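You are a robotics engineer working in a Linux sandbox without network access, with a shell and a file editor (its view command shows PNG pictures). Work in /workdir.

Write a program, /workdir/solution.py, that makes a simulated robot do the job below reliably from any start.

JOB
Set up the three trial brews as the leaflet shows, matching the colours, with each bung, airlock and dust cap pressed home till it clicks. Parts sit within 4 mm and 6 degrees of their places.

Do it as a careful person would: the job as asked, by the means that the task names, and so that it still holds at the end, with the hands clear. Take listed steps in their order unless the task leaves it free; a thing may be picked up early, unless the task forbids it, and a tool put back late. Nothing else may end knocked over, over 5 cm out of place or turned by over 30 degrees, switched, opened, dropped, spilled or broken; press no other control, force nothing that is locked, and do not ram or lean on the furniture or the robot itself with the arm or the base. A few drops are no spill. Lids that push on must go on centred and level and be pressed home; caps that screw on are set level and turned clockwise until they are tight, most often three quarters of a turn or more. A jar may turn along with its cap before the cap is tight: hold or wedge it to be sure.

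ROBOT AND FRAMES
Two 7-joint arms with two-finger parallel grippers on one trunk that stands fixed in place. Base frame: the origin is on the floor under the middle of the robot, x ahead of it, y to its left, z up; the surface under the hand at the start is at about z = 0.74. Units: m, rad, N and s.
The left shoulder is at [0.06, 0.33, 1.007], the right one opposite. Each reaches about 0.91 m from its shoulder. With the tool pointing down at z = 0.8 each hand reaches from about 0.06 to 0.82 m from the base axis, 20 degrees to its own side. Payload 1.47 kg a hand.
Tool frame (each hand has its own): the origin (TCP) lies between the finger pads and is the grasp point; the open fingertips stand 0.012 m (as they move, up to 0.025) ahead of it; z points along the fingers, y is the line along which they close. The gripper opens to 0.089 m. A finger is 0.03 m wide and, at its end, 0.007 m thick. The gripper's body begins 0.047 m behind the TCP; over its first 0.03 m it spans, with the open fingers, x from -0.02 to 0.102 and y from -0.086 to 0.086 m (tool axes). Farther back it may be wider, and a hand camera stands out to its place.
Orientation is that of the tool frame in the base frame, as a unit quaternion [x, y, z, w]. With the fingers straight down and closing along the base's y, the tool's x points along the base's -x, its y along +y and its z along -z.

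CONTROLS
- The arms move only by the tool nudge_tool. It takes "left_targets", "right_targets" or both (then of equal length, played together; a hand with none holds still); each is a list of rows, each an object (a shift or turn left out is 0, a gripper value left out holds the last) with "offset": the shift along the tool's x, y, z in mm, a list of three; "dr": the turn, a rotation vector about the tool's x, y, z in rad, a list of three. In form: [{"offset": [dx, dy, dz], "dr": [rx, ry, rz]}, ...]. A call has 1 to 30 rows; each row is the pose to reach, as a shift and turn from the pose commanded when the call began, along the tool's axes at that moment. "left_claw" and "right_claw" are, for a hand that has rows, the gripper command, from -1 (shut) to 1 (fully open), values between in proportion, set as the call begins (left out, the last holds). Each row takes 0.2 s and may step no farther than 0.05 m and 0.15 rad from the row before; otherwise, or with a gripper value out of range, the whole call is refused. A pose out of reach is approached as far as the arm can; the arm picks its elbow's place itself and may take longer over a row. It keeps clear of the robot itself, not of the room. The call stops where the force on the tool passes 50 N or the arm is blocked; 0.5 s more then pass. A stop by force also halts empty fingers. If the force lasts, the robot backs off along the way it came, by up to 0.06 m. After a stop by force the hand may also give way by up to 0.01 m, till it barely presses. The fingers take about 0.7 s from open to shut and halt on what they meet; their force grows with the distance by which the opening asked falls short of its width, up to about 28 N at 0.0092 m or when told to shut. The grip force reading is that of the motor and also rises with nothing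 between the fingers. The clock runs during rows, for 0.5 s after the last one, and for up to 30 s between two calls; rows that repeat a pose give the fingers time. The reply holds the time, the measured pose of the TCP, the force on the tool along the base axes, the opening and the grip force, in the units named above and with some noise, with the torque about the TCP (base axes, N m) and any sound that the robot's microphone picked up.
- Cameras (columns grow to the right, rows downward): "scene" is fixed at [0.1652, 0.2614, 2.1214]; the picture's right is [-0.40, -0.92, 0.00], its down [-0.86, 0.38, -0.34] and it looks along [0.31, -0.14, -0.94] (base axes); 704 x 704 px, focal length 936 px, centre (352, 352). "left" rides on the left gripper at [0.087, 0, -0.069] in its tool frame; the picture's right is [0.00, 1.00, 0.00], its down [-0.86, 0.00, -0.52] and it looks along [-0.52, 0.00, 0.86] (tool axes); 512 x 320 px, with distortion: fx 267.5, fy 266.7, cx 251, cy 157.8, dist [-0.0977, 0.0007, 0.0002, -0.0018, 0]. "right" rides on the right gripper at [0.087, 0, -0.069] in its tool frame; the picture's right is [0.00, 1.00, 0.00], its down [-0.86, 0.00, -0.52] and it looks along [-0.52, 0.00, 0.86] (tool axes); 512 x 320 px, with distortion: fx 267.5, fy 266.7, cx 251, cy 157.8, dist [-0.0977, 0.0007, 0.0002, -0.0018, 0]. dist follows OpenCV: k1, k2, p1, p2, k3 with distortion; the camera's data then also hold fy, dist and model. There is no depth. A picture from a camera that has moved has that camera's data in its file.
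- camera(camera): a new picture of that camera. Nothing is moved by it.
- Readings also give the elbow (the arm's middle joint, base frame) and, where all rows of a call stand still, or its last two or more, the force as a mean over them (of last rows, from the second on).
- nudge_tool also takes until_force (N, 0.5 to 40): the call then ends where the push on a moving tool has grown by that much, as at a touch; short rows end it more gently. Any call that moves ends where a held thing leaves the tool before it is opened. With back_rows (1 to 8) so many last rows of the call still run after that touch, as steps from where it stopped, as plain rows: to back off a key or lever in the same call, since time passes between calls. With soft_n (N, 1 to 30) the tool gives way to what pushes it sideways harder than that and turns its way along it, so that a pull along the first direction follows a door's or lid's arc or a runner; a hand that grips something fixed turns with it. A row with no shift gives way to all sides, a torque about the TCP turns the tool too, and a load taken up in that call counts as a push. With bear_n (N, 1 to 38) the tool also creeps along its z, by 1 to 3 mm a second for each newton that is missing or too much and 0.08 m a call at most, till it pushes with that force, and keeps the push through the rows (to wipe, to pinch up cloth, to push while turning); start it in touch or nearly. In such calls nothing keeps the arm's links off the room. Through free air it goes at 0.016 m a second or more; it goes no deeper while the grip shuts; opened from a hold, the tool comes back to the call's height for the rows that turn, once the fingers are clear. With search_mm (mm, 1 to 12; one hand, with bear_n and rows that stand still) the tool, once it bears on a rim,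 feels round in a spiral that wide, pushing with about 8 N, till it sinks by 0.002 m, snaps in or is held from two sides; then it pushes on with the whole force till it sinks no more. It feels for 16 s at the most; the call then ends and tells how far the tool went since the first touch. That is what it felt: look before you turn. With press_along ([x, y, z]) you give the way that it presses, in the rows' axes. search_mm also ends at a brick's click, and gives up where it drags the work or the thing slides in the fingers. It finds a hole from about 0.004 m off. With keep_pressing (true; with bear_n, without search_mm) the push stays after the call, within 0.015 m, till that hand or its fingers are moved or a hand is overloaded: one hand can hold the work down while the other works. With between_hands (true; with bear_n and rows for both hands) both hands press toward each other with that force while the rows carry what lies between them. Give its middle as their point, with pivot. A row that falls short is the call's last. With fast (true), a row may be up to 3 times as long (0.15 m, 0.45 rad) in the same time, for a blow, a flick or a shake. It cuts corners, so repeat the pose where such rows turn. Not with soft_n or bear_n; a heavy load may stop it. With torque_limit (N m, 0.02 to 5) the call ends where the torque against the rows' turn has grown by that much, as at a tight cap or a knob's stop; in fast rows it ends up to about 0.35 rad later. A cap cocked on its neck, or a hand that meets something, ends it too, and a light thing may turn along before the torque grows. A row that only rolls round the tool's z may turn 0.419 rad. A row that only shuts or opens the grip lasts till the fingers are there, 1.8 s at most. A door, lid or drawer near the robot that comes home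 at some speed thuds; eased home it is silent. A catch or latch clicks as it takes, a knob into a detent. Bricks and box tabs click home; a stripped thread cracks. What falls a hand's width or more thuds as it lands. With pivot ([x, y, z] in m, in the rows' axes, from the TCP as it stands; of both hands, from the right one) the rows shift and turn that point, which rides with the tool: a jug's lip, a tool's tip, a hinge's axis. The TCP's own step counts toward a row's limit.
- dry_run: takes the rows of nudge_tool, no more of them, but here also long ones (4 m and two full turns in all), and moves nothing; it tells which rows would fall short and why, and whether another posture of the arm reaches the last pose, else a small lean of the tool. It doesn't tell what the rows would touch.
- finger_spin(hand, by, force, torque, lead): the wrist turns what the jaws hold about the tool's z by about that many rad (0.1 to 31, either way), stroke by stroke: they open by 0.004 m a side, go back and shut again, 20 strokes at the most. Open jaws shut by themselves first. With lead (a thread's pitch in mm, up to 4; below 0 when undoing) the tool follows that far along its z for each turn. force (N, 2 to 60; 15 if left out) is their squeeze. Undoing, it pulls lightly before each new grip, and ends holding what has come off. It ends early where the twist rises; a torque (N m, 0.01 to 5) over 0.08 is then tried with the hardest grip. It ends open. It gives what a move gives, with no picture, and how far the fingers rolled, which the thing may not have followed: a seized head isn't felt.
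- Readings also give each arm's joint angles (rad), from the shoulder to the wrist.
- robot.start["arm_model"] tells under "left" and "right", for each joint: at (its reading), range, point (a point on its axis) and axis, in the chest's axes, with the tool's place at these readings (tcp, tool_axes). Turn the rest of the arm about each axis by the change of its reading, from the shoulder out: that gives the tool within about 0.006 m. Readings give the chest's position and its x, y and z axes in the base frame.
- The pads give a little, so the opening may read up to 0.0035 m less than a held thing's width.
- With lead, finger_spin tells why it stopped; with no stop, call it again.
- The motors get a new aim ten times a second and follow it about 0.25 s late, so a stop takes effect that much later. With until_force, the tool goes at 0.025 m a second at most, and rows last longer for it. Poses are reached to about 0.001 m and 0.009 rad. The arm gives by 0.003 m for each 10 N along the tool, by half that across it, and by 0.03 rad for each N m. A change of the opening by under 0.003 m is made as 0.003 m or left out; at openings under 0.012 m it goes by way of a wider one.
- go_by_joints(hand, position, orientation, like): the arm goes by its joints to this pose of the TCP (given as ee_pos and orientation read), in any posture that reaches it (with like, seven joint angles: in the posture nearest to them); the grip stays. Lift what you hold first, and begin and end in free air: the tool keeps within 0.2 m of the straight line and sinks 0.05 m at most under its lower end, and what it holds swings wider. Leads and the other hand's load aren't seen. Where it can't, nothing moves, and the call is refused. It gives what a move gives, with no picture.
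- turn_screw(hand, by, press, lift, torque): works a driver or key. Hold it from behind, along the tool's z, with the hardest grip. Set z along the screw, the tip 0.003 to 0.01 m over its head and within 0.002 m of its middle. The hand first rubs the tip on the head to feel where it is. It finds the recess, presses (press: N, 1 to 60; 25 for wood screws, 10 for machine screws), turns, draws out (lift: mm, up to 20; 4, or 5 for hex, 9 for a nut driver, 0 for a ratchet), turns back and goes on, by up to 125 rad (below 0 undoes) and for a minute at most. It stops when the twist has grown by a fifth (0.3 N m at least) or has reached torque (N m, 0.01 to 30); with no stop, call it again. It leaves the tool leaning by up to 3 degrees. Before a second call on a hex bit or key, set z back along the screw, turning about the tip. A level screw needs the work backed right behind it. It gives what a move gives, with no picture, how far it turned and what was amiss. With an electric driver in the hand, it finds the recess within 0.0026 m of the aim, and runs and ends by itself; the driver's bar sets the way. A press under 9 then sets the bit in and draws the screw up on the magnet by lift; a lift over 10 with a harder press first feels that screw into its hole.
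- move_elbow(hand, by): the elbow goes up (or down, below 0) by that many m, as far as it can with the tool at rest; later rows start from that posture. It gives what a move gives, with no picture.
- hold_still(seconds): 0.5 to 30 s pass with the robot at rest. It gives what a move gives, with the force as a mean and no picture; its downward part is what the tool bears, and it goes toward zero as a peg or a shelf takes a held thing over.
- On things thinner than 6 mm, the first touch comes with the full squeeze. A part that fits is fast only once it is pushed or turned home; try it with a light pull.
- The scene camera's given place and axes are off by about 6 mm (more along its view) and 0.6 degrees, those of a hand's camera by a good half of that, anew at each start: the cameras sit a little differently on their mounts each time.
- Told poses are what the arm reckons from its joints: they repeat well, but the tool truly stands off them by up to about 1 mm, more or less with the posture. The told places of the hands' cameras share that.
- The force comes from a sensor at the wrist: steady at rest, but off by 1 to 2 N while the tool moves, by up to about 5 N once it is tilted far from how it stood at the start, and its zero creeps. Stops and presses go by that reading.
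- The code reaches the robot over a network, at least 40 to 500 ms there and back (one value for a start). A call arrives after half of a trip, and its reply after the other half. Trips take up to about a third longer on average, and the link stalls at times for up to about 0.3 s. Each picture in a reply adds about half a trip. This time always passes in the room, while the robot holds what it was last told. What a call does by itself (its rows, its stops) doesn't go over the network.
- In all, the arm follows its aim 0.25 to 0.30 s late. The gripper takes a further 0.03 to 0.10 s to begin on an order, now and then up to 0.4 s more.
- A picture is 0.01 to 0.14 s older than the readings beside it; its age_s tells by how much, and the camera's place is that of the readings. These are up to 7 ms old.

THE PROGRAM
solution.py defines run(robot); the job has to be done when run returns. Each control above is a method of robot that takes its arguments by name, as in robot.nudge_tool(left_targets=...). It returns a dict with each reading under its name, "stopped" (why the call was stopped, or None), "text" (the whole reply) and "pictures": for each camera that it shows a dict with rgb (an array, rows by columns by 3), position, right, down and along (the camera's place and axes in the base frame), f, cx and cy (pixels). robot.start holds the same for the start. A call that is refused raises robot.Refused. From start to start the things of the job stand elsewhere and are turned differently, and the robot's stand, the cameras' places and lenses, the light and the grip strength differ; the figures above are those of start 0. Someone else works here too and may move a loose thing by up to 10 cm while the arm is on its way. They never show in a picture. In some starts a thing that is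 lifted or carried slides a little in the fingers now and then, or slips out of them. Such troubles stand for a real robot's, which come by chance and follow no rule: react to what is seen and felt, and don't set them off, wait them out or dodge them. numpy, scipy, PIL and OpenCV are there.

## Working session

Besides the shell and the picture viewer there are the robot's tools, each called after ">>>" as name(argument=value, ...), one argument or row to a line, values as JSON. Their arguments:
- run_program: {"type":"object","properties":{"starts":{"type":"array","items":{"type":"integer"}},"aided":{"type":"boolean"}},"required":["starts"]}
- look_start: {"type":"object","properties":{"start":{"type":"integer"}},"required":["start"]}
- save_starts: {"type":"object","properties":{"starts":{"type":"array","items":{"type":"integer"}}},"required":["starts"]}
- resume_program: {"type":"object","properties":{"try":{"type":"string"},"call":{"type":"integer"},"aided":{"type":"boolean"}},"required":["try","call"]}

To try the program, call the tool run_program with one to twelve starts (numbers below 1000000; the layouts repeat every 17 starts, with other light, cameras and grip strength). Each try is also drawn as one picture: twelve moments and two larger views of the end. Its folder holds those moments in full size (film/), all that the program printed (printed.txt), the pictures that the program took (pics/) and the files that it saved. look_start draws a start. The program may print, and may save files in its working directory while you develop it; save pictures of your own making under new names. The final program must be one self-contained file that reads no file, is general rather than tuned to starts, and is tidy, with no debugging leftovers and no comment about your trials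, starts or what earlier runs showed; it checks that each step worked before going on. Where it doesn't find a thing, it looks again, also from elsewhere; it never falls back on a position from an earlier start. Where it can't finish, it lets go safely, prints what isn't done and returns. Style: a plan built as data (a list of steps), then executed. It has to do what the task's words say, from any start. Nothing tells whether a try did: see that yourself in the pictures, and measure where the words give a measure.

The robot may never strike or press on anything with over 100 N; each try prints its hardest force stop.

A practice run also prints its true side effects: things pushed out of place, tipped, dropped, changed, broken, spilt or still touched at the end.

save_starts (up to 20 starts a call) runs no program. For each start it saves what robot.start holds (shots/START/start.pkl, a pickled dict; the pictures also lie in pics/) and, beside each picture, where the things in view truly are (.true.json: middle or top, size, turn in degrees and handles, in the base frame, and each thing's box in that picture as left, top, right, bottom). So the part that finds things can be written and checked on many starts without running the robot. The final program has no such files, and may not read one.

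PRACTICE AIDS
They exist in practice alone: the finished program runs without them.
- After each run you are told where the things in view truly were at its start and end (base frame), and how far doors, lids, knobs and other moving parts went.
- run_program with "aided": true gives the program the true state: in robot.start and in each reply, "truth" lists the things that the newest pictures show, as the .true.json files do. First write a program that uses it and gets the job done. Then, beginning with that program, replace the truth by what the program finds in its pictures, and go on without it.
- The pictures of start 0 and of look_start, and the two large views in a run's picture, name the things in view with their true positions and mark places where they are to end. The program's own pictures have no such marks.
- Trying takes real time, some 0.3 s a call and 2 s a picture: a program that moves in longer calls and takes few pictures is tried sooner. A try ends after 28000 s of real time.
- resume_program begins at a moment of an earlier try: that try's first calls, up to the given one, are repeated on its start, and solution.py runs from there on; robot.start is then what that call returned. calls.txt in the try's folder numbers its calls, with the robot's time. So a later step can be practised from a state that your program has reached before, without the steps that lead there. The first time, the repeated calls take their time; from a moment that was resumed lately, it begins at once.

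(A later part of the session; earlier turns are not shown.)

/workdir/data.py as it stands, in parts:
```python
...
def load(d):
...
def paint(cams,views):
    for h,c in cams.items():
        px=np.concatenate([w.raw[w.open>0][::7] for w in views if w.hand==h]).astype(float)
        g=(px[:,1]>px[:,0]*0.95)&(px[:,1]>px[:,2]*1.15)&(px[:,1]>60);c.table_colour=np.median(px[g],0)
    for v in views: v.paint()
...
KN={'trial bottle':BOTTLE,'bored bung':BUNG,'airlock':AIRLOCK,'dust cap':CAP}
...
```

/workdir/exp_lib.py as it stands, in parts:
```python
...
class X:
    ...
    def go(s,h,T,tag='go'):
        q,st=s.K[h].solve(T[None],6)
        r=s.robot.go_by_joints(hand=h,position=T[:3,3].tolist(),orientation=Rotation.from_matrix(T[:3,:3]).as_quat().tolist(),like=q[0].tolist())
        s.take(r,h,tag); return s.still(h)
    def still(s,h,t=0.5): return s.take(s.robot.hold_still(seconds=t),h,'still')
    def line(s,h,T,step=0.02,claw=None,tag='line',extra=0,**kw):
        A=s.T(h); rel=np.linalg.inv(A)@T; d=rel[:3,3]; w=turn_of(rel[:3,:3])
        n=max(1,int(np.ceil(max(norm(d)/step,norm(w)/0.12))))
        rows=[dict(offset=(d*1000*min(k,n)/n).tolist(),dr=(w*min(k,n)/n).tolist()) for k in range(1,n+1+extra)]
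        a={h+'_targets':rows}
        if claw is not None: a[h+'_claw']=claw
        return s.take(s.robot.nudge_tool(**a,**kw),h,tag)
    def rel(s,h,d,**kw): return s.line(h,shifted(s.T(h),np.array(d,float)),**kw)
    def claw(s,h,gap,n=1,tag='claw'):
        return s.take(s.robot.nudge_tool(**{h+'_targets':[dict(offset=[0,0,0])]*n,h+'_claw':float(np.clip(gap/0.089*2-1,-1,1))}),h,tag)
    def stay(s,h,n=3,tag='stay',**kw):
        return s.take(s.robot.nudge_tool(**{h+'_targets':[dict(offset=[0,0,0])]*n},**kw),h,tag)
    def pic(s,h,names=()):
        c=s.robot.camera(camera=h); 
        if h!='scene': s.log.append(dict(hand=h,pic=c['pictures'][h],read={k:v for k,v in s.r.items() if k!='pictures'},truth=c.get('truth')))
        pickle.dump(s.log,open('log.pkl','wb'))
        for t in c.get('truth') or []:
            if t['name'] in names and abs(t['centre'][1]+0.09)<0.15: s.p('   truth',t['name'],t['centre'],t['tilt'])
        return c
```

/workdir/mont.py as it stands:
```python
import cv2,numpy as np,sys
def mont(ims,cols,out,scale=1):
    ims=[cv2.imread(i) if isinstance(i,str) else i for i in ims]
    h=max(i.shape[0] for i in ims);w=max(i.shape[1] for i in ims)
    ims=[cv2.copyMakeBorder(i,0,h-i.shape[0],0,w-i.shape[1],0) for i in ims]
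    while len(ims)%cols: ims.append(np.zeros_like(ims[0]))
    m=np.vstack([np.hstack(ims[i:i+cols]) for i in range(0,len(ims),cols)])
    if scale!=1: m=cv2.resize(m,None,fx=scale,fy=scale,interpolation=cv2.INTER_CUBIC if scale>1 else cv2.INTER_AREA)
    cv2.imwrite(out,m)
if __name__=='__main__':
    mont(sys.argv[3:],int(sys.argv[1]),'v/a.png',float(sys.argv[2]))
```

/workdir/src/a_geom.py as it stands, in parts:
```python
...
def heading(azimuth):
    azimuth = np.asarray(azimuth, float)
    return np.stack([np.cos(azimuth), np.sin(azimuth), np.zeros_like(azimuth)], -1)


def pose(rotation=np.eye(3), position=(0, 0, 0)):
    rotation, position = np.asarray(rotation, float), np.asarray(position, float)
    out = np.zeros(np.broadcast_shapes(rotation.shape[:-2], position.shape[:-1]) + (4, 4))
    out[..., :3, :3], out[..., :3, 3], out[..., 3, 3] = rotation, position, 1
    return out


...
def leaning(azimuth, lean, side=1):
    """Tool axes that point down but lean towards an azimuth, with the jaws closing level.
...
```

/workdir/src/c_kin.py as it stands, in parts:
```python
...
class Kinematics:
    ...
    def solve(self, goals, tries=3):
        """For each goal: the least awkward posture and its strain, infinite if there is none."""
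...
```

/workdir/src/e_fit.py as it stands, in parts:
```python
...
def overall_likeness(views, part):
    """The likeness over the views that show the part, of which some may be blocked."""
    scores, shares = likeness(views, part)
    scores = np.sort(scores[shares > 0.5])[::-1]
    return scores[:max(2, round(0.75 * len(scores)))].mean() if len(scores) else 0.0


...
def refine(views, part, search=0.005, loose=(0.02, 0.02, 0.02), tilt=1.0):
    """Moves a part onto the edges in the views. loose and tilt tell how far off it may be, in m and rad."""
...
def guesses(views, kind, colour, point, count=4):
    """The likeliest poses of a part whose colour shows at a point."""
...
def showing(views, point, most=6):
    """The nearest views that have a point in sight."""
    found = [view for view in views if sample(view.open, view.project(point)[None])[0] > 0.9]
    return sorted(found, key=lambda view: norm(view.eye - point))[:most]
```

>>> resume_program(
  try="runs/008_start10",
  call=60,
  aided=true,
)

```text
start 10: the program ran to its end; ended at 165 s after 43 calls; force stops 1, the hardest at 61 N; side effects: brew yellow lock is still touched; picture: runs/009_start10/film.png
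truly, at the start (base frame, m): bottle holder middle [0.554, -0.097, 0.76], turned -43.0 degrees; trial bottle middle [0.704, 0.166, 0.817], turned 92.0 degrees; trial bottle middle [0.553, 0.119, 0.817], turned 160.0 degrees; trial bottle middle [0.58, 0.22, 0.817], turned 76.0 degrees; bored bung middle [0.543, -0.511, 0.764], turned 27.0 degrees; airlock middle [0.455, -0.41, 0.755], turned -38.0 degrees; dust cap middle [0.639, -0.356, 0.756], turned 96.0 degrees; bored bung middle [0.571, -0.367, 0.764], turned 3.0 degrees; airlock middle [0.703, -0.41, 0.788], turned -90.0 degrees; dust cap middle [0.653, -0.487, 0.756], turned 171.0 degrees; bored bung middle [0.562, -0.438, 0.764], turned 6.0 degrees; airlock middle [0.773, -0.48, 0.755], turned 0.0 degrees; dust cap middle [0.636, -0.294, 0.754], turned -144.0 degrees; airlock board middle [0.628, -0.41, 0.756], turned -90.0 degrees; bottle board middle [0.633, 0.207, 0.745], turned -83.0 degrees
truly, at the end (base frame, m): bottle holder middle [0.554, -0.097, 0.76], turned -43.0 degrees; trial bottle middle [0.704, 0.166, 0.817], turned 92.0 degrees; trial bottle middle [0.555, -0.098, 0.822], turned 163.0 degrees; trial bottle middle [0.58, 0.22, 0.817], turned 76.0 degrees; bored bung middle [0.544, -0.512, 0.764], turned 27.0 degrees; airlock middle [0.455, -0.41, 0.755], turned -38.0 degrees; dust cap middle [0.64, -0.356, 0.756], turned 97.0 degrees; bored bung middle [0.555, -0.098, 0.889], turned 2.0 degrees; airlock middle [0.555, -0.099, 0.919], turned 179.0 degrees; dust cap middle [0.653, -0.487, 0.756], turned 171.0 degrees; bored bung middle [0.563, -0.438, 0.764], turned 6.0 degrees; airlock middle [0.773, -0.48, 0.755], turned 0.0 degrees; dust cap middle [0.636, -0.294, 0.754], turned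 -143.0 degrees; bottle board middle [0.633, 0.207, 0.745], turned -83.0 degrees; airlock board middle [0.629, -0.41, 0.756], turned -90.0 degrees
```

```bash
cd /workdir && cat runs/009_start10*/out.txt | grep -v "trial bottle" | cut -c1-420
```

```text
line right 90.5 [0.555, -0.0969, 0.9791] F [0.2, 0.0, -0.1] M [0.01, 0.04, 0.0] gap 0.0449 0.1 stop None [] {}
go right 93.8 [0.7027, -0.4103, 0.9003] F [-0.3, 0.1, 0.0] M [-0.02, -0.03, 0.01] gap 0.0449 0.1 stop None [] {}
still right 95.0 [0.7022, -0.4099, 0.9] F [0.2, -0.1, 0.1] M [0.02, 0.03, 0.01] gap 0.0449 0.0 stop None [] {}
claw right 96.0 [0.7022, -0.4099, 0.9] F [0.2, 0.1, 0.0] M [-0.02, 0.03, 0.01] gap 0.0449 0.0 stop None [] {}
line right 97.9 [0.704, -0.4106, 0.8269] F [0.2, 0.1, 0.4] M [-0.02, 0.03, 0.02] gap 0.0449 0.2 stop None [] {}
claw right 99.3 [0.7035, -0.4101, 0.827] F [0.0, 0.2, 0.2] M [-0.04, -0.02, 0.01] gap 0.0283 27.7 stop None [] {}
line right 101.2 [0.7032, -0.4097, 0.8874] F [0.2, 0.0, -0.4] M [0.0, 0.02, 0.0] gap 0.0283 27.6 stop None [] {}
line right 103.3 [0.6234, -0.4098, 0.9966] F [0.0, 0.0, -0.2] M [0.0, -0.01, 0.01] gap 0.0283 28.0 stop None [] {}
go right 106.7 [0.5556, -0.0952, 0.9862] F [0.3, 0.1, -0.3] M [-0.01, 0.04, 0.01] gap 0.0283 27.7 stop None [] {}
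still right 107.9 [0.556, -0.0954, 0.9861] F [0.4, 0.0, -0.1] M [0.0, 0.05, 0.01] gap 0.0283 27.8 stop None [] {}
   truth bored bung [0.555, -0.097, 0.889] 0
   truth airlock [0.556, -0.096, 0.947] 0
line right 109.7 [0.5562, -0.0954, 0.9769] F [-0.1, -0.5, 0.4] M [0.0, 0.07, 0.02] gap 0.0283 28.1 stop stopped in row 1 (right hand): the force on the tool changed by as much as was asked; the commanded pose now lies on the row's line, as far along as the tool got ["stopped in row 1 (right hand): the force on the tool changed by as much as was asked; the commanded pose now lies on the row's line, as far along as the
   truth bored bung [0.555, -0.097, 0.889] 0
   truth airlock [0.556, -0.096, 0.938] 0
stay right 113.1 [0.5571, -0.0953, 0.9586] F [0.2, 0.1, -0.3] M [0.1, -0.08, 0.01] gap 0.0283 28.0 stop stopped in row 3 (right hand): it sank and bears again, or is held from two sides; the commanded pose is now the measured one ['the right tool went since the first touch: [0.0, -0.0002, -0.0185]', 'heard: snap', 'stopped in row 3 (right hand): it sank and bears again, or is held from two sides; the commanded pose i
   truth bored bung [0.556, -0.096, 0.889] 1
   truth airlock [0.556, -0.096, 0.919] 1
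stay right 115.2 [0.5603, -0.0948, 0.9585] F [-6.1, -3.2, 28.4] M [-0.27, 0.3, 0.06] gap 0.0283 28.1 stop None [] {}
   truth bored bung [0.558, -0.096, 0.89] 2
   truth airlock [0.559, -0.095, 0.92] 2
claw right 117.1 [0.5612, -0.0946, 0.9583] F [-0.2, -0.2, 0.4] M [0.03, -0.04, 0.0] gap 0.0449 0.1 stop None [] {}
line right 118.5 [0.5581, -0.0962, 0.9871] F [0.1, -0.2, -0.2] M [0.03, 0.01, 0.0] gap 0.0449 0.0 stop None [] {}
   truth bored bung [0.555, -0.098, 0.889] 0
   truth airlock [0.555, -0.098, 0.919] 0
go right 122.3 [0.6528, -0.4872, 0.8598] F [0.3, 0.2, 0.1] M [-0.02, 0.04, 0.01] gap 0.0449 0.0 stop None [] {}
still right 123.5 [0.6527, -0.4872, 0.8597] F [0.4, 0.3, 0.1] M [-0.04, 0.07, 0.01] gap 0.0449 0.2 stop None [] {}
claw right 124.7 [0.6527, -0.4872, 0.8597] F [0.3, 0.5, 0.0] M [-0.08, 0.05, 0.01] gap 0.0497 0.0 stop None [] {}
line right 126.8 [0.6623, -0.4871, 0.7899] F [7.0, -0.5, 14.2] M [0.04, -0.4, -0.08] gap 0.0529 6.2 stop None [] {}
claw right 128.1 [0.6589, -0.4866, 0.7885] F [-2.1, -0.3, 3.3] M [0.04, 0.0, 0.0] gap 0.0276 0.1 stop stopped in row 1 (right hand): the force on the tool passed its limit at 61 N (the readings are from after the stop); the commanded pose is now the measured one ['stops so far: 1, the hardest at 61 N', 'stopped in row 1 (right hand): the force on the tool passed its limit at 61 N (the readings are from after the stop
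line right 130.1 [0.6588, -0.4869, 0.8473] F [0.5, 0.0, 0.4] M [-0.01, 0.06, 0.0] gap 0.0276 0.0 stop None ['stops so far: 1, the hardest at 61 N'] {'stops so far': '1, the hardest at 61 N'}
line right 132.7 [0.6089, -0.4865, 1.0081] F [0.2, -0.1, -0.4] M [0.01, 0.03, 0.01] gap 0.0276 0.1 stop None ['stops so far: 1, the hardest at 61 N'] {'stops so far': '1, the hardest at 61 N'}
go right 136.2 [0.5557, -0.0948, 0.9895] F [0.3, -0.2, 0.3] M [0.04, 0.05, 0.01] gap 0.0276 0.1 stop None ['stops so far: 1, the hardest at 61 N'] {'stops so far': '1, the hardest at 61 N'}
still right 137.4 [0.5559, -0.0951, 0.9894] F [0.3, 0.0, 0.0] M [0.01, 0.04, 0.01] gap 0.0276 0.0 stop None ['stops so far: 1, the hardest at 61 N'] {'stops so far': '1, the hardest at 61 N'}
   truth bored bung [0.562, -0.112, 0.893] 13
   truth airlock [0.566, -0.118, 0.923] 13
line right 139.1 [0.5564, -0.0944, 0.9863] F [-0.3, 0.6, 0.6] M [-0.04, 0.0, -0.01] gap 0.0276 0.2 stop stopped in row 2 (right hand): the force on the tool changed by as much as was asked; the commanded pose now lies on the row's line, as far along as the tool got ['stops so far: 1, the hardest at 61 N', "stopped in row 2 (right hand): the force on the tool changed by as much as was asked; the commanded pose now lie
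   truth bored bung [0.562, -0.112, 0.893] 13
   truth airlock [0.565, -0.118, 0.923] 13
stay right 156.8 [0.556, -0.0893, 0.9395] F [-4.1, 1.2, 25.2] M [-0.05, -0.01, -0.02] gap 0.034 3.3 stop None ['the right tool went since the first touch: [-0.0004, 0.0057, -0.0463]', 'stops so far: 1, the hardest at 61 N'] {'the right tool went since the first touch': [-0.0004, 0.0057, -0.0463], 'stops so far': '1, the hardest at 61 N'}
   truth bored bung [0.562, -0.098, 0.89] 3
   truth airlock [0.564, -0.098, 0.92] 4
stay right 159.5 [0.5568, -0.0897, 0.9399] F [-4.6, 1.0, 29.5] M [-0.03, -0.04, -0.04] gap 0.0315 6.1 stop None ['stops so far: 1, the hardest at 61 N'] {'stops so far': '1, the hardest at 61 N'}
   truth bored bung [0.563, -0.097, 0.89] 4
   truth airlock [0.564, -0.097, 0.92] 4
claw right 163.0 [0.5563, -0.0882, 0.9447] F [0.1, 0.9, 3.5] M [-0.01, 0.05, -0.01] gap 0.0584 0.4 stop None ['stops so far: 1, the hardest at 61 N'] {'stops so far': '1, the hardest at 61 N'}
line right 164.3 [0.5549, -0.0935, 0.9675] F [-0.2, 0.8, 1.8] M [-0.06, 0.03, 0.0] gap 0.0564 0.2 stop None ['stops so far: 1, the hardest at 61 N'] {'stops so far': '1, the hardest at 61 N'}
   truth bored bung [0.555, -0.098, 0.889] 0
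   truth airlock [0.555, -0.098, 0.919] 1
```

```bash
cd /workdir && grep -n "118\.\|119\." runs/009_start10*/calls.txt | cut -c1-200; cat > exp2.py <<'E'
N=('trial bottle','bored bung','airlock','dust cap')
def run(robot):
    if 'right_ee_pos' not in robot.start: robot.start=robot.hold_still(seconds=0.5)
    x=X(robot); D=leaning(0.,0.)
    W=np.array([0.555,-0.098,0])
    x.rel('right',[0,0,0.03])
    x.go('right',pose(D,[0.653,-0.487,0.86])); x.claw('right',0.05); x.pic('right')
    x.line('right',pose(D,[0.653,-0.487,0.7515+0.0245])); x.claw('right',0); x.pic('right')
    x.rel('right',[0,0,0.06]); x.rel('right',[-0.05,0,0.16]);x.go('right',pose(D,W+[0.001,0.002,0.99])); x.pic('right',N)
    x.rel('right',[0,0,-0.022],until_force=2); x.pic('right',N)
    x.stay('right',3,bear_n=25,search_mm=4); x.pic('right',N)
    x.claw('right',0.055); x.rel('right',[0,0,0.05]); x.pic('right',N)
    for az,lean,d in ((0,60,.08),(0,30,.06),(60,60,.08),(-60,60,.08),(0,0,.06),(0,80,.10)):
        R=leaning(np.radians(az),np.radians(lean))
        x.go('right',pose(R,W+[0,0,0.965]-R[:,2]*d)); x.pic('right')
E
cat src/a_geom.py src/c_kin.py model10.py exp_lib.py exp2.py > solution.py
```

```text
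81:81 118.5 s nudge_tool
82:82 118.7 s camera
```

>>> resume_program(
  try="runs/009_start10",
  call=81,
  aided=true,
)

```text
start 10: the program ran to its end; ended at 191 s after 38 calls; force stops 0; side effects: none; picture: runs/010_start10/film.png
truly, at the start (base frame, m): bottle holder middle [0.554, -0.097, 0.76], turned -43.0 degrees; trial bottle middle [0.704, 0.166, 0.817], turned 92.0 degrees; trial bottle middle [0.553, 0.119, 0.817], turned 160.0 degrees; trial bottle middle [0.58, 0.22, 0.817], turned 76.0 degrees; bored bung middle [0.543, -0.511, 0.764], turned 27.0 degrees; airlock middle [0.455, -0.41, 0.755], turned -38.0 degrees; dust cap middle [0.639, -0.356, 0.756], turned 96.0 degrees; bored bung middle [0.571, -0.367, 0.764], turned 3.0 degrees; airlock middle [0.703, -0.41, 0.788], turned -90.0 degrees; dust cap middle [0.653, -0.487, 0.756], turned 171.0 degrees; bored bung middle [0.562, -0.438, 0.764], turned 6.0 degrees; airlock middle [0.773, -0.48, 0.755], turned 0.0 degrees; dust cap middle [0.636, -0.294, 0.754], turned -144.0 degrees; airlock board middle [0.628, -0.41, 0.756], turned -90.0 degrees; bottle board middle [0.633, 0.207, 0.745], turned -83.0 degrees
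truly, at the end (base frame, m): bottle holder middle [0.554, -0.097, 0.76], turned -43.0 degrees; trial bottle middle [0.704, 0.166, 0.817], turned 92.0 degrees; trial bottle middle [0.555, -0.097, 0.821], turned 163.0 degrees; trial bottle middle [0.58, 0.22, 0.817], turned 76.0 degrees; bored bung middle [0.543, -0.511, 0.764], turned 27.0 degrees; airlock middle [0.455, -0.41, 0.755], turned -38.0 degrees; dust cap middle [0.639, -0.356, 0.756], turned 96.0 degrees; bored bung middle [0.555, -0.097, 0.889], turned 3.0 degrees; airlock middle [0.555, -0.097, 0.919], turned -179.0 degrees; dust cap middle [0.555, -0.097, 0.955], turned 171.0 degrees; bored bung middle [0.562, -0.438, 0.764], turned 6.0 degrees; airlock middle [0.773, -0.48, 0.755], turned 0.0 degrees; dust cap middle [0.636, -0.294, 0.754], turned -144.0 degrees; bottle board middle [0.633, 0.207, 0.745], turned -83.0 degrees; airlock board middle [0.628, -0.41, 0.756], turned -90.0 degrees
```

```bash
cd /workdir && cat runs/010_start10*/out.txt | grep -v "trial bottle\|^still\|bung" | cut -c1-420; python3 mont.py 3 1.0 $(ls runs/010_start10/pics/*right.png | tail -12)
```

```text
line right 120.3 [0.5575, -0.0962, 1.0182] F [0.2, 0.1, 0.0] M [0.0, 0.03, 0.01] gap 0.0449 0.0 stop None [] {}
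go right 122.1 [0.6528, -0.487, 0.8601] F [0.1, -0.1, -0.1] M [-0.01, 0.03, 0.01] gap 0.0449 0.0 stop None [] {}
claw right 124.5 [0.6528, -0.487, 0.8601] F [0.0, 0.5, 0.0] M [-0.08, 0.0, 0.0] gap 0.0497 0.0 stop None [] {}
line right 126.6 [0.6532, -0.4869, 0.7755] F [0.4, -0.3, 0.0] M [0.05, 0.07, 0.01] gap 0.0497 0.1 stop None [] {}
claw right 127.7 [0.6531, -0.4869, 0.7756] F [0.3, -0.1, 0.0] M [0.03, 0.05, 0.01] gap 0.0361 27.7 stop None [] {}
line right 129.6 [0.653, -0.487, 0.836] F [0.2, -0.1, -0.1] M [0.01, 0.03, 0.01] gap 0.0361 27.8 stop None [] {}
line right 132.2 [0.6026, -0.4874, 0.9957] F [0.0, 0.2, -0.1] M [-0.03, -0.01, 0.0] gap 0.0361 27.8 stop None [] {}
go right 134.0 [0.5556, -0.0955, 0.9898] F [0.2, 0.2, -0.1] M [-0.04, 0.04, 0.01] gap 0.0361 27.7 stop None [] {}
   truth airlock [0.555, -0.098, 0.919] 0
   truth dust cap [0.556, -0.096, 0.971] 0
line right 137.1 [0.5559, -0.0963, 0.9792] F [0.2, -0.1, 0.0] M [-0.02, 0.05, 0.0] gap 0.0361 28.3 stop stopped in row 2 (right hand): the force on the tool changed by as much as was asked; the commanded pose now lies on the row's line, as far along as the tool got ["stopped in row 2 (right hand): the force on the tool changed by as much as was asked; the commanded pose now lies on the row's line, as far along as the
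   truth airlock [0.555, -0.097, 0.919] 0
   truth dust cap [0.556, -0.096, 0.96] 0
stay right 155.2 [0.5558, -0.097, 0.9739] F [-1.5, -0.4, 8.3] M [-0.07, 0.06, 0.0] gap 0.0361 27.8 stop None ['the right tool went since the first touch: [-0.0009, -0.0008, -0.0004]'] {'the right tool went since the first touch': [-0.0009, -0.0008, -0.0004]}
   truth airlock [0.555, -0.097, 0.919] 0
   truth dust cap [0.556, -0.097, 0.955] 0
claw right 157.1 [0.5555, -0.0968, 0.9738] F [0.3, 0.0, -0.1] M [-0.01, 0.04, 0.02] gap 0.0547 0.1 stop None [] {}
line right 158.5 [0.5559, -0.098, 1.0186] F [-0.2, -0.1, -0.3] M [0.02, -0.04, 0.0] gap 0.0547 0.0 stop None [] {}
   truth airlock [0.555, -0.097, 0.919] 0
   truth dust cap [0.555, -0.097, 0.955] 0
go right 162.2 [0.4858, -0.0977, 1.0047] F [0.3, 0.4, -0.1] M [-0.04, 0.0, -0.07] gap 0.0547 0.0 stop None [] {}
go right 166.9 [0.5257, -0.099, 1.017] F [0.1, 0.1, -0.3] M [-0.03, -0.03, -0.02] gap 0.0547 0.0 stop None [] {}
go right 172.6 [0.5201, -0.1582, 1.0053] F [0.1, 0.1, -0.1] M [-0.01, 0.0, -0.03] gap 0.0547 0.1 stop None [] {}
go right 179.7 [0.5202, -0.0377, 1.0049] F [-0.3, 0.0, -0.1] M [-0.01, -0.04, 0.03] gap 0.0547 0.1 stop None [] {}
go right 184.2 [0.5557, -0.0978, 1.0248] F [0.1, 0.1, 0.2] M [-0.02, 0.02, 0.0] gap 0.0547 0.0 stop None [] {}
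go right 189.8 [0.4563, -0.0976, 0.9829] F [0.4, 0.7, -0.1] M [-0.02, -0.03, -0.12] gap 0.0547 0.0 stop None [] {}
```

View /workdir/v/a.png

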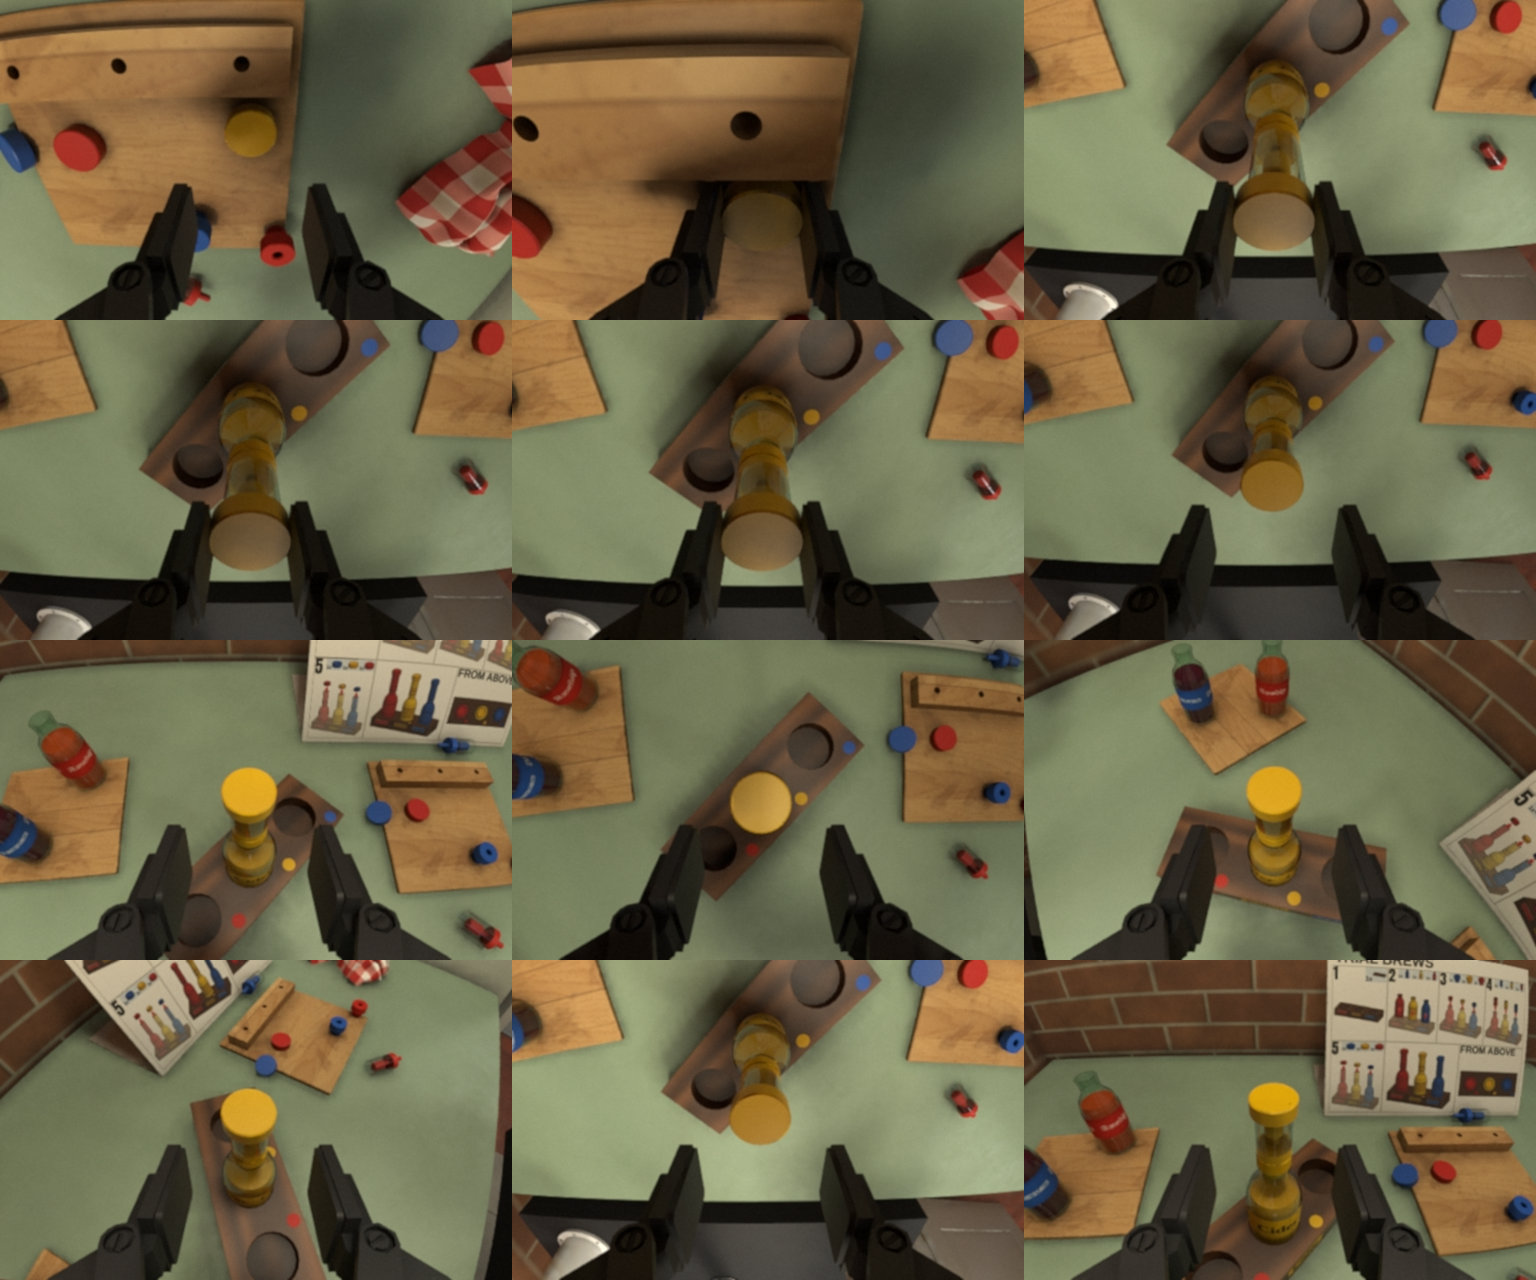

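```bash
cd /workdir && grep -n " 158\.\| 137\.1" runs/010_start10*/calls.txt | cut -c1-200; cat > t.py <<'E'
exec(open('data.py').read())
cams,views,truth=load('runs/005_start10')
paint(cams,views)
for t in truth:
    if t['name'] in ('airlock','dust cap') and t['tilt']>5:
        p=np.array(t['centre']);vs=showing([v for v in views if v.hand=='right'],p)
        best=None
        for c in COLOURS:
            for g in guesses(vs,KN[t['name']],c,p,3):
                g=refine(vs,g);s=overall_likeness(vs,g)
                if best is None or s>best[0]: best=(s,g)
        print(t['name'],t['centre'],t['yaw'],t['tilt'],best[0],best[1],best[1].middle,best[1].axis,np.degrees(np.arctan2(best[1].axis[1],best[1].axis[0])))
E
python3 t.py
```

```text
95:95 137.1 s nudge_tool
100:100 158.5 s nudge_tool
101:101 158.7 s camera
```

```bash
cd /workdir && cat > t.py <<'E'
exec(open('data.py').read())
cams,views,truth=load('runs/005_start10')
paint(cams,views)
for k,c,p in ((AIRLOCK,'red',[0.455,-0.41,0.755]),(AIRLOCK,'blue',[0.773,-0.48,0.755]),(CAP,'blue',[0.636,-0.294,0.754])):
        p=np.array(p);vs=showing([v for v in views if v.hand=='right'],p)
        best=None
        for g in guesses(vs,k,c,p,3):
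                g=refine(vs,g);s=overall_likeness(vs,g)
                if best is None or s>best[0]: best=(s,g)
        print(best[0],best[1],best[1].middle,best[1].axis,np.degrees(np.arctan2(best[1].axis[1],best[1].axis[0])))
E
python3 t.py
```

```text
0.5057030519774347 red airlock [ 0.4473 -0.4153  0.7524] [ 0.6703  0.717  -0.1914] 46.927791994976076
0.6641003103375811 blue airlock [ 0.7776 -0.4786  0.7519] [-0.0049 -0.9848 -0.1737] -90.28442346501747
0.8358237304499347 blue dust cap [ 0.6399 -0.2907  0.7527] [-0.1317  0.5483  0.8258] 103.50110761162395
```

```bash
cd /workdir && cat > exp2.py <<'E'
N=('trial bottle','bored bung','airlock','dust cap')
def run(robot):
    if 'right_ee_pos' not in robot.start: robot.start=robot.hold_still(seconds=0.5)
    x=X(robot); D=leaning(0.,0.)
    W=np.array([0.555,-0.097,0])
    x.claw('right',0.012); x.line('right',pose(D,W+[0,0,0.992])); x.pic('right')
    x.rel('right',[0,0,-0.012],until_force=2)
    x.stay('right',10,bear_n=30); x.pic('right',N)
    x.rel('right',[0,0,0.06]); x.pic('right',N)
    x.go('right',pose(D,[0.40,-0.40,1.05]))
    W=np.array([0.488,-0.0356,0]); B=np.array([0.704,0.166,0]); R=leaning(0.,0.)
    x.go('left',pose(R,B+[0,0,0.93]))
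    x.line('left',pose(R,B+[0,0,0.8875])); x.claw('left',0); x.pic('left')
    x.rel('left',[0,0,0.05]); x.rel('left',[-0.15,-0.05,0.1])
    x.line('left',pose(R,W+[0,0,0.96]))
    x.line('left',pose(R,W+[0,0,0.87]),until_force=6,step=0.01); x.still('left')
    x.claw('left',0.06); x.rel('left',[0,0,0.08]); x.pic('left',N)
    x.go('left',pose(D,[0.35,0.35,1.1]))
    B=np.array([0.543,-0.511,0])
    x.go('right',pose(D,B+[0,0,0.85])); x.claw('right',0.045); x.pic('right')
    x.line('right',pose(D,B+[0,0,0.766+0.025])); x.claw('right',0); x.pic('right')
    x.rel('right',[0,0,0.23]); x.go('right',pose(D,W+[0,0,1.02])); x.line('right',pose(D,W+[0.002,-0.002,0.937])); x.still('right'); x.pic('right',N)
    x.rel('right',[0,0,-0.014],until_force=2); x.pic('right',N)
    x.stay('right',10,bear_n=30); x.pic('right',N)
    x.claw('right',0.045); x.rel('right',[0,0,0.12]); x.pic('right',N)
    a=np.radians(50); R=leaning(a,0.); B=np.array([0.455,-0.41,0])+heading(a)*0.010
    x.go('right',pose(R,[0.45,-0.35,1.03]));x.go('right',pose(R,B+[0,0,0.83])); x.pic('right')
    x.line('right',pose(R,B+[0,0,0.7665])); x.claw('right',0); x.pic('right')
    x.rel('right',[0,0,0.2]); R=leaning(np.radians(47),np.radians(90))
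    x.go('right',pose(R,[0.40,-0.2,1.0])); x.pic('right',N)
    x.go('right',pose(R,W+[0,0,0.99]-0.0115*R[:,2])); x.pic('right',N)
    x.line('right',pose(R,W+[0,0,0.907+0.046]-0.0115*R[:,2]));x.still('right'); x.pic('right',N)
    x.rel('right',[0,0,-0.012],until_force=2); x.pic('right',N)
    x.stay('right',3,bear_n=30,search_mm=4,press_along=[-1,0,0]); x.pic('right',N)
    x.stay('right',10,bear_n=30,press_along=[-1,0,0]); x.pic('right',N)
    x.claw('right',0.05); x.rel('right',[0,0,0.08]); x.pic('right',N)
E
cat src/a_geom.py src/c_kin.py model10.py exp_lib.py exp2.py > solution.py
```

```text
(no output)
```

>>> resume_program(
  try="runs/010_start10",
  call=100,
  aided=true,
)

```text
start 10: the program crashed; ended at 240 s after 55 calls; force stops 0; side effects: brew red lock is still touched; picture: runs/011_start10/film.png
truly, at the start (base frame, m): bottle holder middle [0.554, -0.097, 0.76], turned -43.0 degrees; trial bottle middle [0.704, 0.166, 0.817], turned 92.0 degrees; trial bottle middle [0.553, 0.119, 0.817], turned 160.0 degrees; trial bottle middle [0.58, 0.22, 0.817], turned 76.0 degrees; bored bung middle [0.543, -0.511, 0.764], turned 27.0 degrees; airlock middle [0.455, -0.41, 0.755], turned -38.0 degrees; dust cap middle [0.639, -0.356, 0.756], turned 96.0 degrees; bored bung middle [0.571, -0.367, 0.764], turned 3.0 degrees; airlock middle [0.703, -0.41, 0.788], turned -90.0 degrees; dust cap middle [0.653, -0.487, 0.756], turned 171.0 degrees; bored bung middle [0.562, -0.438, 0.764], turned 6.0 degrees; airlock middle [0.773, -0.48, 0.755], turned 0.0 degrees; dust cap middle [0.636, -0.294, 0.754], turned -144.0 degrees; airlock board middle [0.628, -0.41, 0.756], turned -90.0 degrees; bottle board middle [0.633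, 0.207, 0.745], turned -83.0 degrees
truly, at the end (base frame, m): bottle holder middle [0.554, -0.097, 0.76], turned -43.0 degrees; trial bottle middle [0.489, -0.035, 0.821], turned 95.0 degrees; trial bottle middle [0.555, -0.097, 0.821], turned 163.0 degrees; trial bottle middle [0.58, 0.22, 0.817], turned 76.0 degrees; bored bung middle [0.487, -0.034, 0.899], turned 36.0 degrees; airlock middle [0.455, -0.411, 0.955], turned -40.0 degrees; dust cap middle [0.639, -0.356, 0.756], turned 96.0 degrees; bored bung middle [0.555, -0.097, 0.889], turned 4.0 degrees; airlock middle [0.555, -0.097, 0.919], turned -179.0 degrees; dust cap middle [0.555, -0.097, 0.954], turned 171.0 degrees; bored bung middle [0.562, -0.438, 0.764], turned 6.0 degrees; airlock middle [0.773, -0.48, 0.755], turned 0.0 degrees; dust cap middle [0.636, -0.294, 0.754], turned -144.0 degrees; airlock board middle [0.628, -0.41, 0.756], turned -90.0 degrees; gingham napkin middle [0.626, -0.718, 0.761], its own corners [[0.591, -0.667, 0.74], [0.537, -0.739, 0.74], [0.736, -0.816, 0.74], [0.697, -0.649, 0.74]], 32% lying open; trial brew leaflet middle [0.88, -0.401, 0.873], turned -90.0 degrees
Traceback (most recent call last):
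  File "solution.py", line 243, in run
    x.go('right',pose(R,[0.40,-0.2,1.0])); x.pic('right',N)
    ~~~~^^^^^^^^^^^^^^^^^^^^^^^^^^^^^^^^^
  File "solution.py", line 192, in go
    r=s.robot.go_by_joints(hand=h,position=T[:3,3].tolist(),orientation=Rotation.from_matrix(T[:3,:3]).as_quat().tolist(),like=q[0].tolist())
Refused: it found no way there; nothing moved
```

```bash
cd /workdir && cat runs/011_start10*/out.txt | grep -v "^still\|0.555, -0.097, 0.8\|^go" | sed 's/stopped in row.*asked.*//' | cut -c1-300; python3 mont.py 3 1.0 $(ls runs/011_start10/pics/*right.png | tail -9)
```

```text
claw right 160.1 [0.5557, -0.0982, 1.0186] F [-0.1, -0.1, -0.1] M [0.01, -0.02, 0.0] gap 0.012 0.0 stop None [] {}
line right 161.2 [0.5552, -0.0964, 0.9919] F [0.0, 0.1, -0.1] M [-0.03, 0.01, 0.0] gap 0.012 0.1 stop None [] {}
line right 162.9 [0.5554, -0.0965, 0.987] F [-0.2, -0.2, 1.0] M [-0.03, 0.07, 0.01] gap 0.012 0.1 stop 
stay right 165.7 [0.5576, -0.0954, 0.9862] F [-5.0, -2.9, 30.1] M [-0.28, 0.56, 0.02] gap 0.0124 1.5 stop None ['heard: snap'] {'heard': 'snap'}
   truth trial bottle [0.556, -0.097, 0.822] 1
   truth bored bung [0.557, -0.096, 0.889] 1
   truth airlock [0.557, -0.096, 0.919] 1
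   truth dust cap [0.558, -0.096, 0.954] 1
line right 167.4 [0.5555, -0.0964, 1.0242] F [0.0, 0.2, -0.4] M [-0.03, 0.0, 0.0] gap 0.012 0.1 stop None [] {}
   truth airlock [0.555, -0.097, 0.919] 0
   truth dust cap [0.555, -0.097, 0.954] 0
line left 178.1 [0.7044, 0.1659, 0.8873] F [0.1, -0.2, 0.0] M [0.03, 0.01, 0.0] gap 0.0596 0.0 stop None [] {}
claw left 179.5 [0.7044, 0.1661, 0.8871] F [-0.3, 0.5, 0.2] M [-0.05, -0.06, 0.0] gap 0.0315 28.4 stop None [] {}
line left 181.4 [0.7039, 0.1658, 0.9372] F [-0.2, 0.3, -3.5] M [-0.03, -0.05, 0.0] gap 0.0315 27.5 stop None [] {}
line left 184.1 [0.5539, 0.1149, 1.0366] F [-0.1, 0.2, -3.9] M [-0.03, -0.01, 0.01] gap 0.0315 27.8 stop None [] {}
line left 187.0 [0.4889, -0.0364, 0.9599] F [-0.2, 0.2, -3.9] M [-0.03, -0.03, 0.0] gap 0.0315 28.1 stop None [] {}
line left 191.0 [0.4888, -0.0351, 0.8911] F [-0.1, 0.4, -2.4] M [-0.05, -0.09, 0.01] gap 0.0315 28.4 stop 
claw left 193.6 [0.4883, -0.0353, 0.8912] F [-0.3, 0.2, 0.0] M [-0.03, -0.05, 0.0] gap 0.06 0.1 stop None [] {}
line left 195.1 [0.4874, -0.0352, 0.9715] F [-0.2, 0.1, -0.2] M [0.0, -0.03, 0.0] gap 0.06 0.1 stop None [] {}
   truth trial bottle [0.488, -0.034, 0.821] 0
   truth airlock [0.555, -0.097, 0.919] 0
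   truth dust cap [0.555, -0.097, 0.954] 0
claw right 204.0 [0.543, -0.511, 0.8501] F [0.4, -0.1, -0.1] M [0.01, 0.07, 0.0] gap 0.0453 0.0 stop None [] {}
line right 205.7 [0.5432, -0.5107, 0.7913] F [0.4, 0.2, 0.3] M [-0.02, 0.06, 0.01] gap 0.0453 0.0 stop None [] {}
claw right 207.1 [0.5432, -0.5107, 0.7915] F [0.3, 0.0, 0.8] M [0.01, 0.05, 0.01] gap 0.0253 28.2 stop None [] {}
line right 210.6 [0.543, -0.5097, 1.0209] F [0.0, 0.0, -0.5] M [0.0, 0.0, 0.0] gap 0.0253 28.4 stop None [] {}
line right 215.6 [0.4902, -0.0378, 0.9364] F [0.1, 0.0, 0.0] M [-0.01, 0.02, 0.02] gap 0.0288 28.7 stop None [] {}
   truth trial bottle [0.488, -0.034, 0.821] 0
   truth bored bung [0.49, -0.038, 0.91] 1
   truth airlock [0.555, -0.097, 0.919] 0
   truth dust cap [0.555, -0.097, 0.954] 0
line right 218.6 [0.4899, -0.0381, 0.9302] F [0.1, -0.1, 0.2] M [0.0, 0.0, 0.01] gap 0.0304 27.5 stop 
   truth trial bottle [0.488, -0.034, 0.821] 0
   truth bored bung [0.49, -0.038, 0.903] 1
   truth airlock [0.555, -0.097, 0.919] 0
   truth dust cap [0.555, -0.097, 0.954] 0
stay right 221.7 [0.4942, -0.0363, 0.9251] F [-4.3, -4.5, 30.1] M [-0.36, 0.15, -0.04] gap 0.0297 27.8 stop None [] {}
   truth trial bottle [0.49, -0.035, 0.822] 1
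   truth bored bung [0.493, -0.037, 0.903] 1
   truth airlock [0.555, -0.097, 0.919] 0
   truth dust cap [0.555, -0.097, 0.954] 0
claw right 223.8 [0.4942, -0.0363, 0.9251] F [-0.1, -0.1, 0.5] M [0.02, -0.03, 0.01] gap 0.0444 0.0 stop None [] {}
line right 226.1 [0.4921, -0.0379, 1.0247] F [0.1, -0.1, -0.2] M [0.02, 0.02, 0.01] gap 0.0444 0.1 stop None [] {}
   truth trial bottle [0.489, -0.035, 0.821] 0
   truth bored bung [0.487, -0.034, 0.899] 23
   truth airlock [0.555, -0.097, 0.919] 0
   truth dust cap [0.555, -0.097, 0.954] 0
line right 235.2 [0.4617, -0.4023, 0.7661] F [0.2, 0.1, 0.0] M [-0.01, 0.02, 0.0] gap 0.0444 0.1 stop None [] {}
claw right 236.4 [0.4617, -0.4023, 0.7671] F [0.0, 0.0, 0.0] M [0.01, -0.02, 0.01] gap 0.0297 27.7 stop None [] {}
line right 239.7 [0.4617, -0.4031, 0.9669] F [0.3, -0.2, -0.1] M [0.02, 0.04, 0.01] gap 0.0297 28.2 stop None [] {}
```

View /workdir/v/a.png

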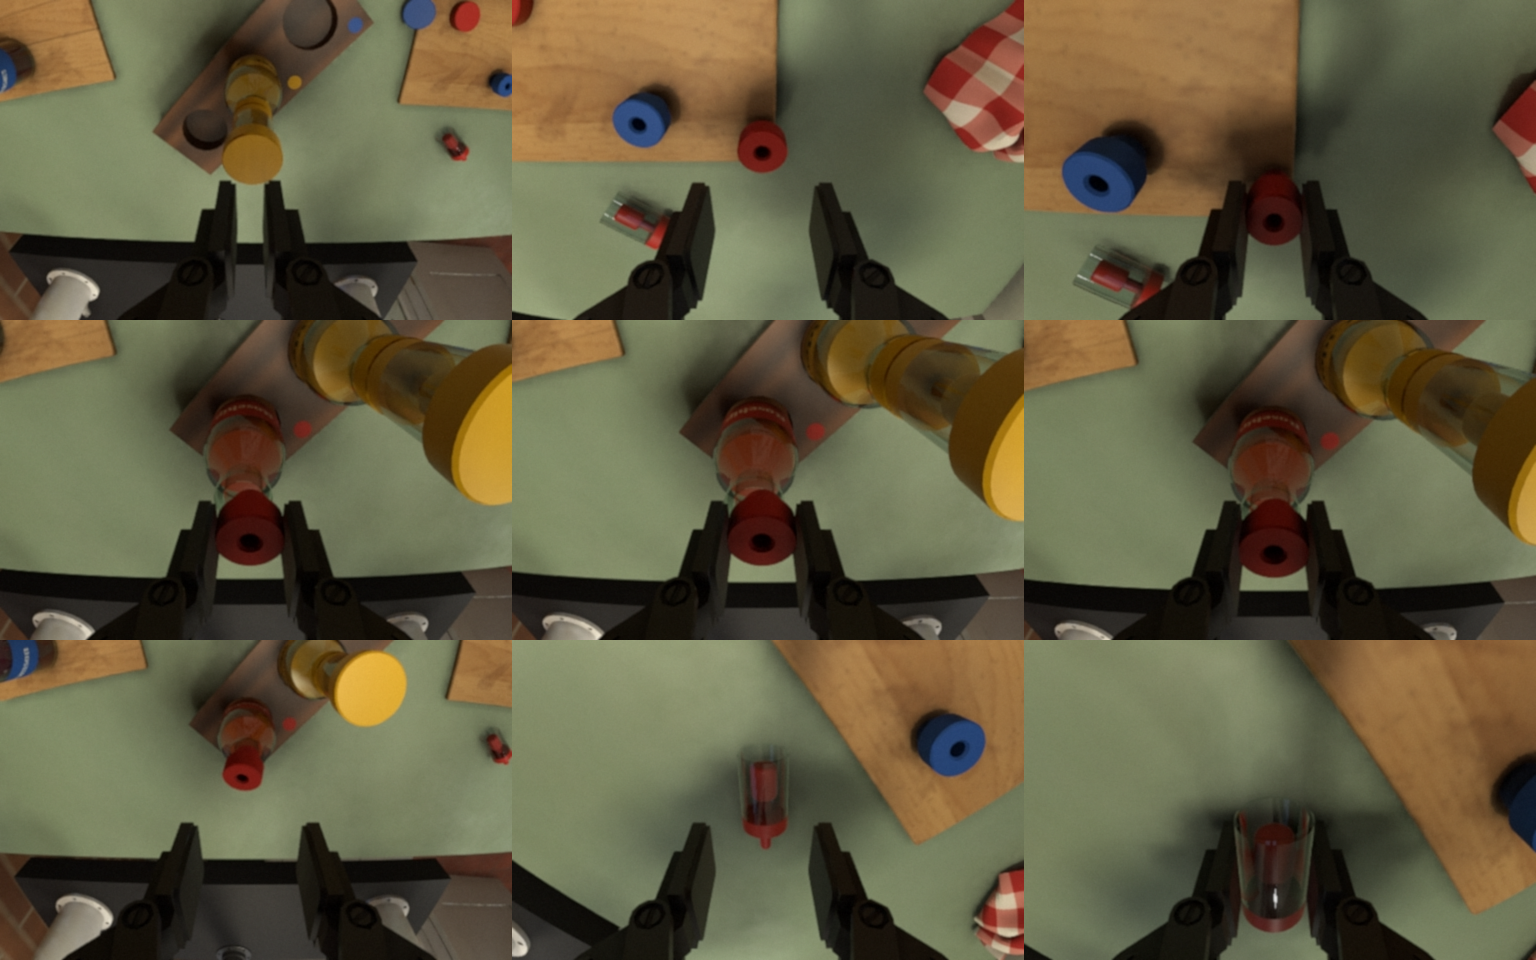

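```bash
cd /workdir && grep -n " 218\." runs/011_start10*/calls.txt | cut -c1-200; cat > exp2.py <<'E'
N=('trial bottle','bored bung','airlock','dust cap')
def run(robot):
    if 'right_ee_pos' not in robot.start: robot.start=robot.hold_still(seconds=0.5)
    x=X(robot); D=leaning(0.,0.)
    W=np.array([0.488,-0.034,0])
    x.stay('right',3,bear_n=30,search_mm=6); x.pic('right',N)
    x.stay('right',10,bear_n=30); x.pic('right',N)
    x.claw('right',0.045); x.rel('right',[0,0,0.12]); x.pic('right',N)
    a=np.radians(50); R=leaning(a,0.); B=np.array([0.455,-0.41,0])+heading(a)*0.010
    x.go('right',pose(R,[0.45,-0.35,1.03]));x.go('right',pose(R,B+[0,0,0.83])); x.pic('right')
    x.line('right',pose(R,B+[0,0,0.7665])); x.claw('right',0); x.pic('right')
    x.rel('right',[0,0,0.25]); R=leaning(np.radians(47),np.radians(90))
    x.p(x.K['right'].solve(pose(R,[[0.40,-0.2,1.0],W+[0,0,1.0]]),6))
    x.go('right',pose(R,W+[0,0,1.02]-0.0115*R[:,2])); x.pic('right',N)
    x.line('right',pose(R,W+[0,0,0.907+0.046]-0.0115*R[:,2]));x.still('right'); x.pic('right',N)
    x.rel('right',[0,0,-0.012],until_force=2); x.pic('right',N)
    x.stay('right',3,bear_n=30,search_mm=4,press_along=[-1,0,0]); x.pic('right',N)
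    x.stay('right',10,bear_n=30,press_along=[-1,0,0]); x.pic('right',N)
    x.claw('right',0.05); x.rel('right',[0,0,0.08]); x.pic('right',N)
E
cat src/a_geom.py src/c_kin.py model10.py exp_lib.py exp2.py > solution.py
```

```text
139:139 218.6 s nudge_tool
140:140 218.8 s camera
```

>>> resume_program(
  try="runs/011_start10",
  call=139,
  aided=true,
)

```text
start 10: the program crashed; ended at 258 s after 17 calls; force stops 0; side effects: brew red lock is still touched; picture: runs/012_start10/film.png
truly, at the start (base frame, m): bottle holder middle [0.554, -0.097, 0.76], turned -43.0 degrees; trial bottle middle [0.704, 0.166, 0.817], turned 92.0 degrees; trial bottle middle [0.553, 0.119, 0.817], turned 160.0 degrees; trial bottle middle [0.58, 0.22, 0.817], turned 76.0 degrees; bored bung middle [0.543, -0.511, 0.764], turned 27.0 degrees; airlock middle [0.455, -0.41, 0.755], turned -38.0 degrees; dust cap middle [0.639, -0.356, 0.756], turned 96.0 degrees; bored bung middle [0.571, -0.367, 0.764], turned 3.0 degrees; airlock middle [0.703, -0.41, 0.788], turned -90.0 degrees; dust cap middle [0.653, -0.487, 0.756], turned 171.0 degrees; bored bung middle [0.562, -0.438, 0.764], turned 6.0 degrees; airlock middle [0.773, -0.48, 0.755], turned 0.0 degrees; dust cap middle [0.636, -0.294, 0.754], turned -144.0 degrees; airlock board middle [0.628, -0.41, 0.756], turned -90.0 degrees; bottle board middle [0.633, 0.207, 0.745], turned -83.0 degrees
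truly, at the end (base frame, m): bottle holder middle [0.554, -0.097, 0.76], turned -43.0 degrees; trial bottle middle [0.489, -0.035, 0.821], turned 93.0 degrees; trial bottle middle [0.555, -0.097, 0.821], turned 163.0 degrees; trial bottle middle [0.58, 0.22, 0.817], turned 76.0 degrees; bored bung middle [0.489, -0.035, 0.892], turned 36.0 degrees; airlock middle [0.454, -0.41, 1.005], turned -40.0 degrees; dust cap middle [0.639, -0.356, 0.756], turned 96.0 degrees; bored bung middle [0.555, -0.097, 0.889], turned 4.0 degrees; airlock middle [0.555, -0.097, 0.919], turned -179.0 degrees; dust cap middle [0.555, -0.097, 0.954], turned 171.0 degrees; bored bung middle [0.562, -0.438, 0.764], turned 6.0 degrees; airlock middle [0.773, -0.48, 0.755], turned 0.0 degrees; dust cap middle [0.636, -0.294, 0.754], turned -144.0 degrees; airlock board middle [0.628, -0.41, 0.756], turned -90.0 degrees; gingham napkin middle [0.626, -0.718, 0.761], its own corners [[0.591, -0.667, 0.74], [0.537, -0.739, 0.74], [0.736, -0.816, 0.74], [0.697, -0.649, 0.74]], 32% lying open
Traceback (most recent call last):
  File "solution.py", line 227, in run
    x.go('right',pose(R,W+[0,0,1.02]-0.0115*R[:,2])); x.pic('right',N)
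    ~~~~^^^^^^^^^^^^^^^^^^^^^^^^^^^^^^^^^^^^^^^^^^^^
  File "solution.py", line 192, in go
    r=s.robot.go_by_joints(hand=h,position=T[:3,3].tolist(),orientation=Rotation.from_matrix(T[:3,:3]).as_quat().tolist(),like=q[0].tolist())
Refused: it found no way there; nothing moved
```

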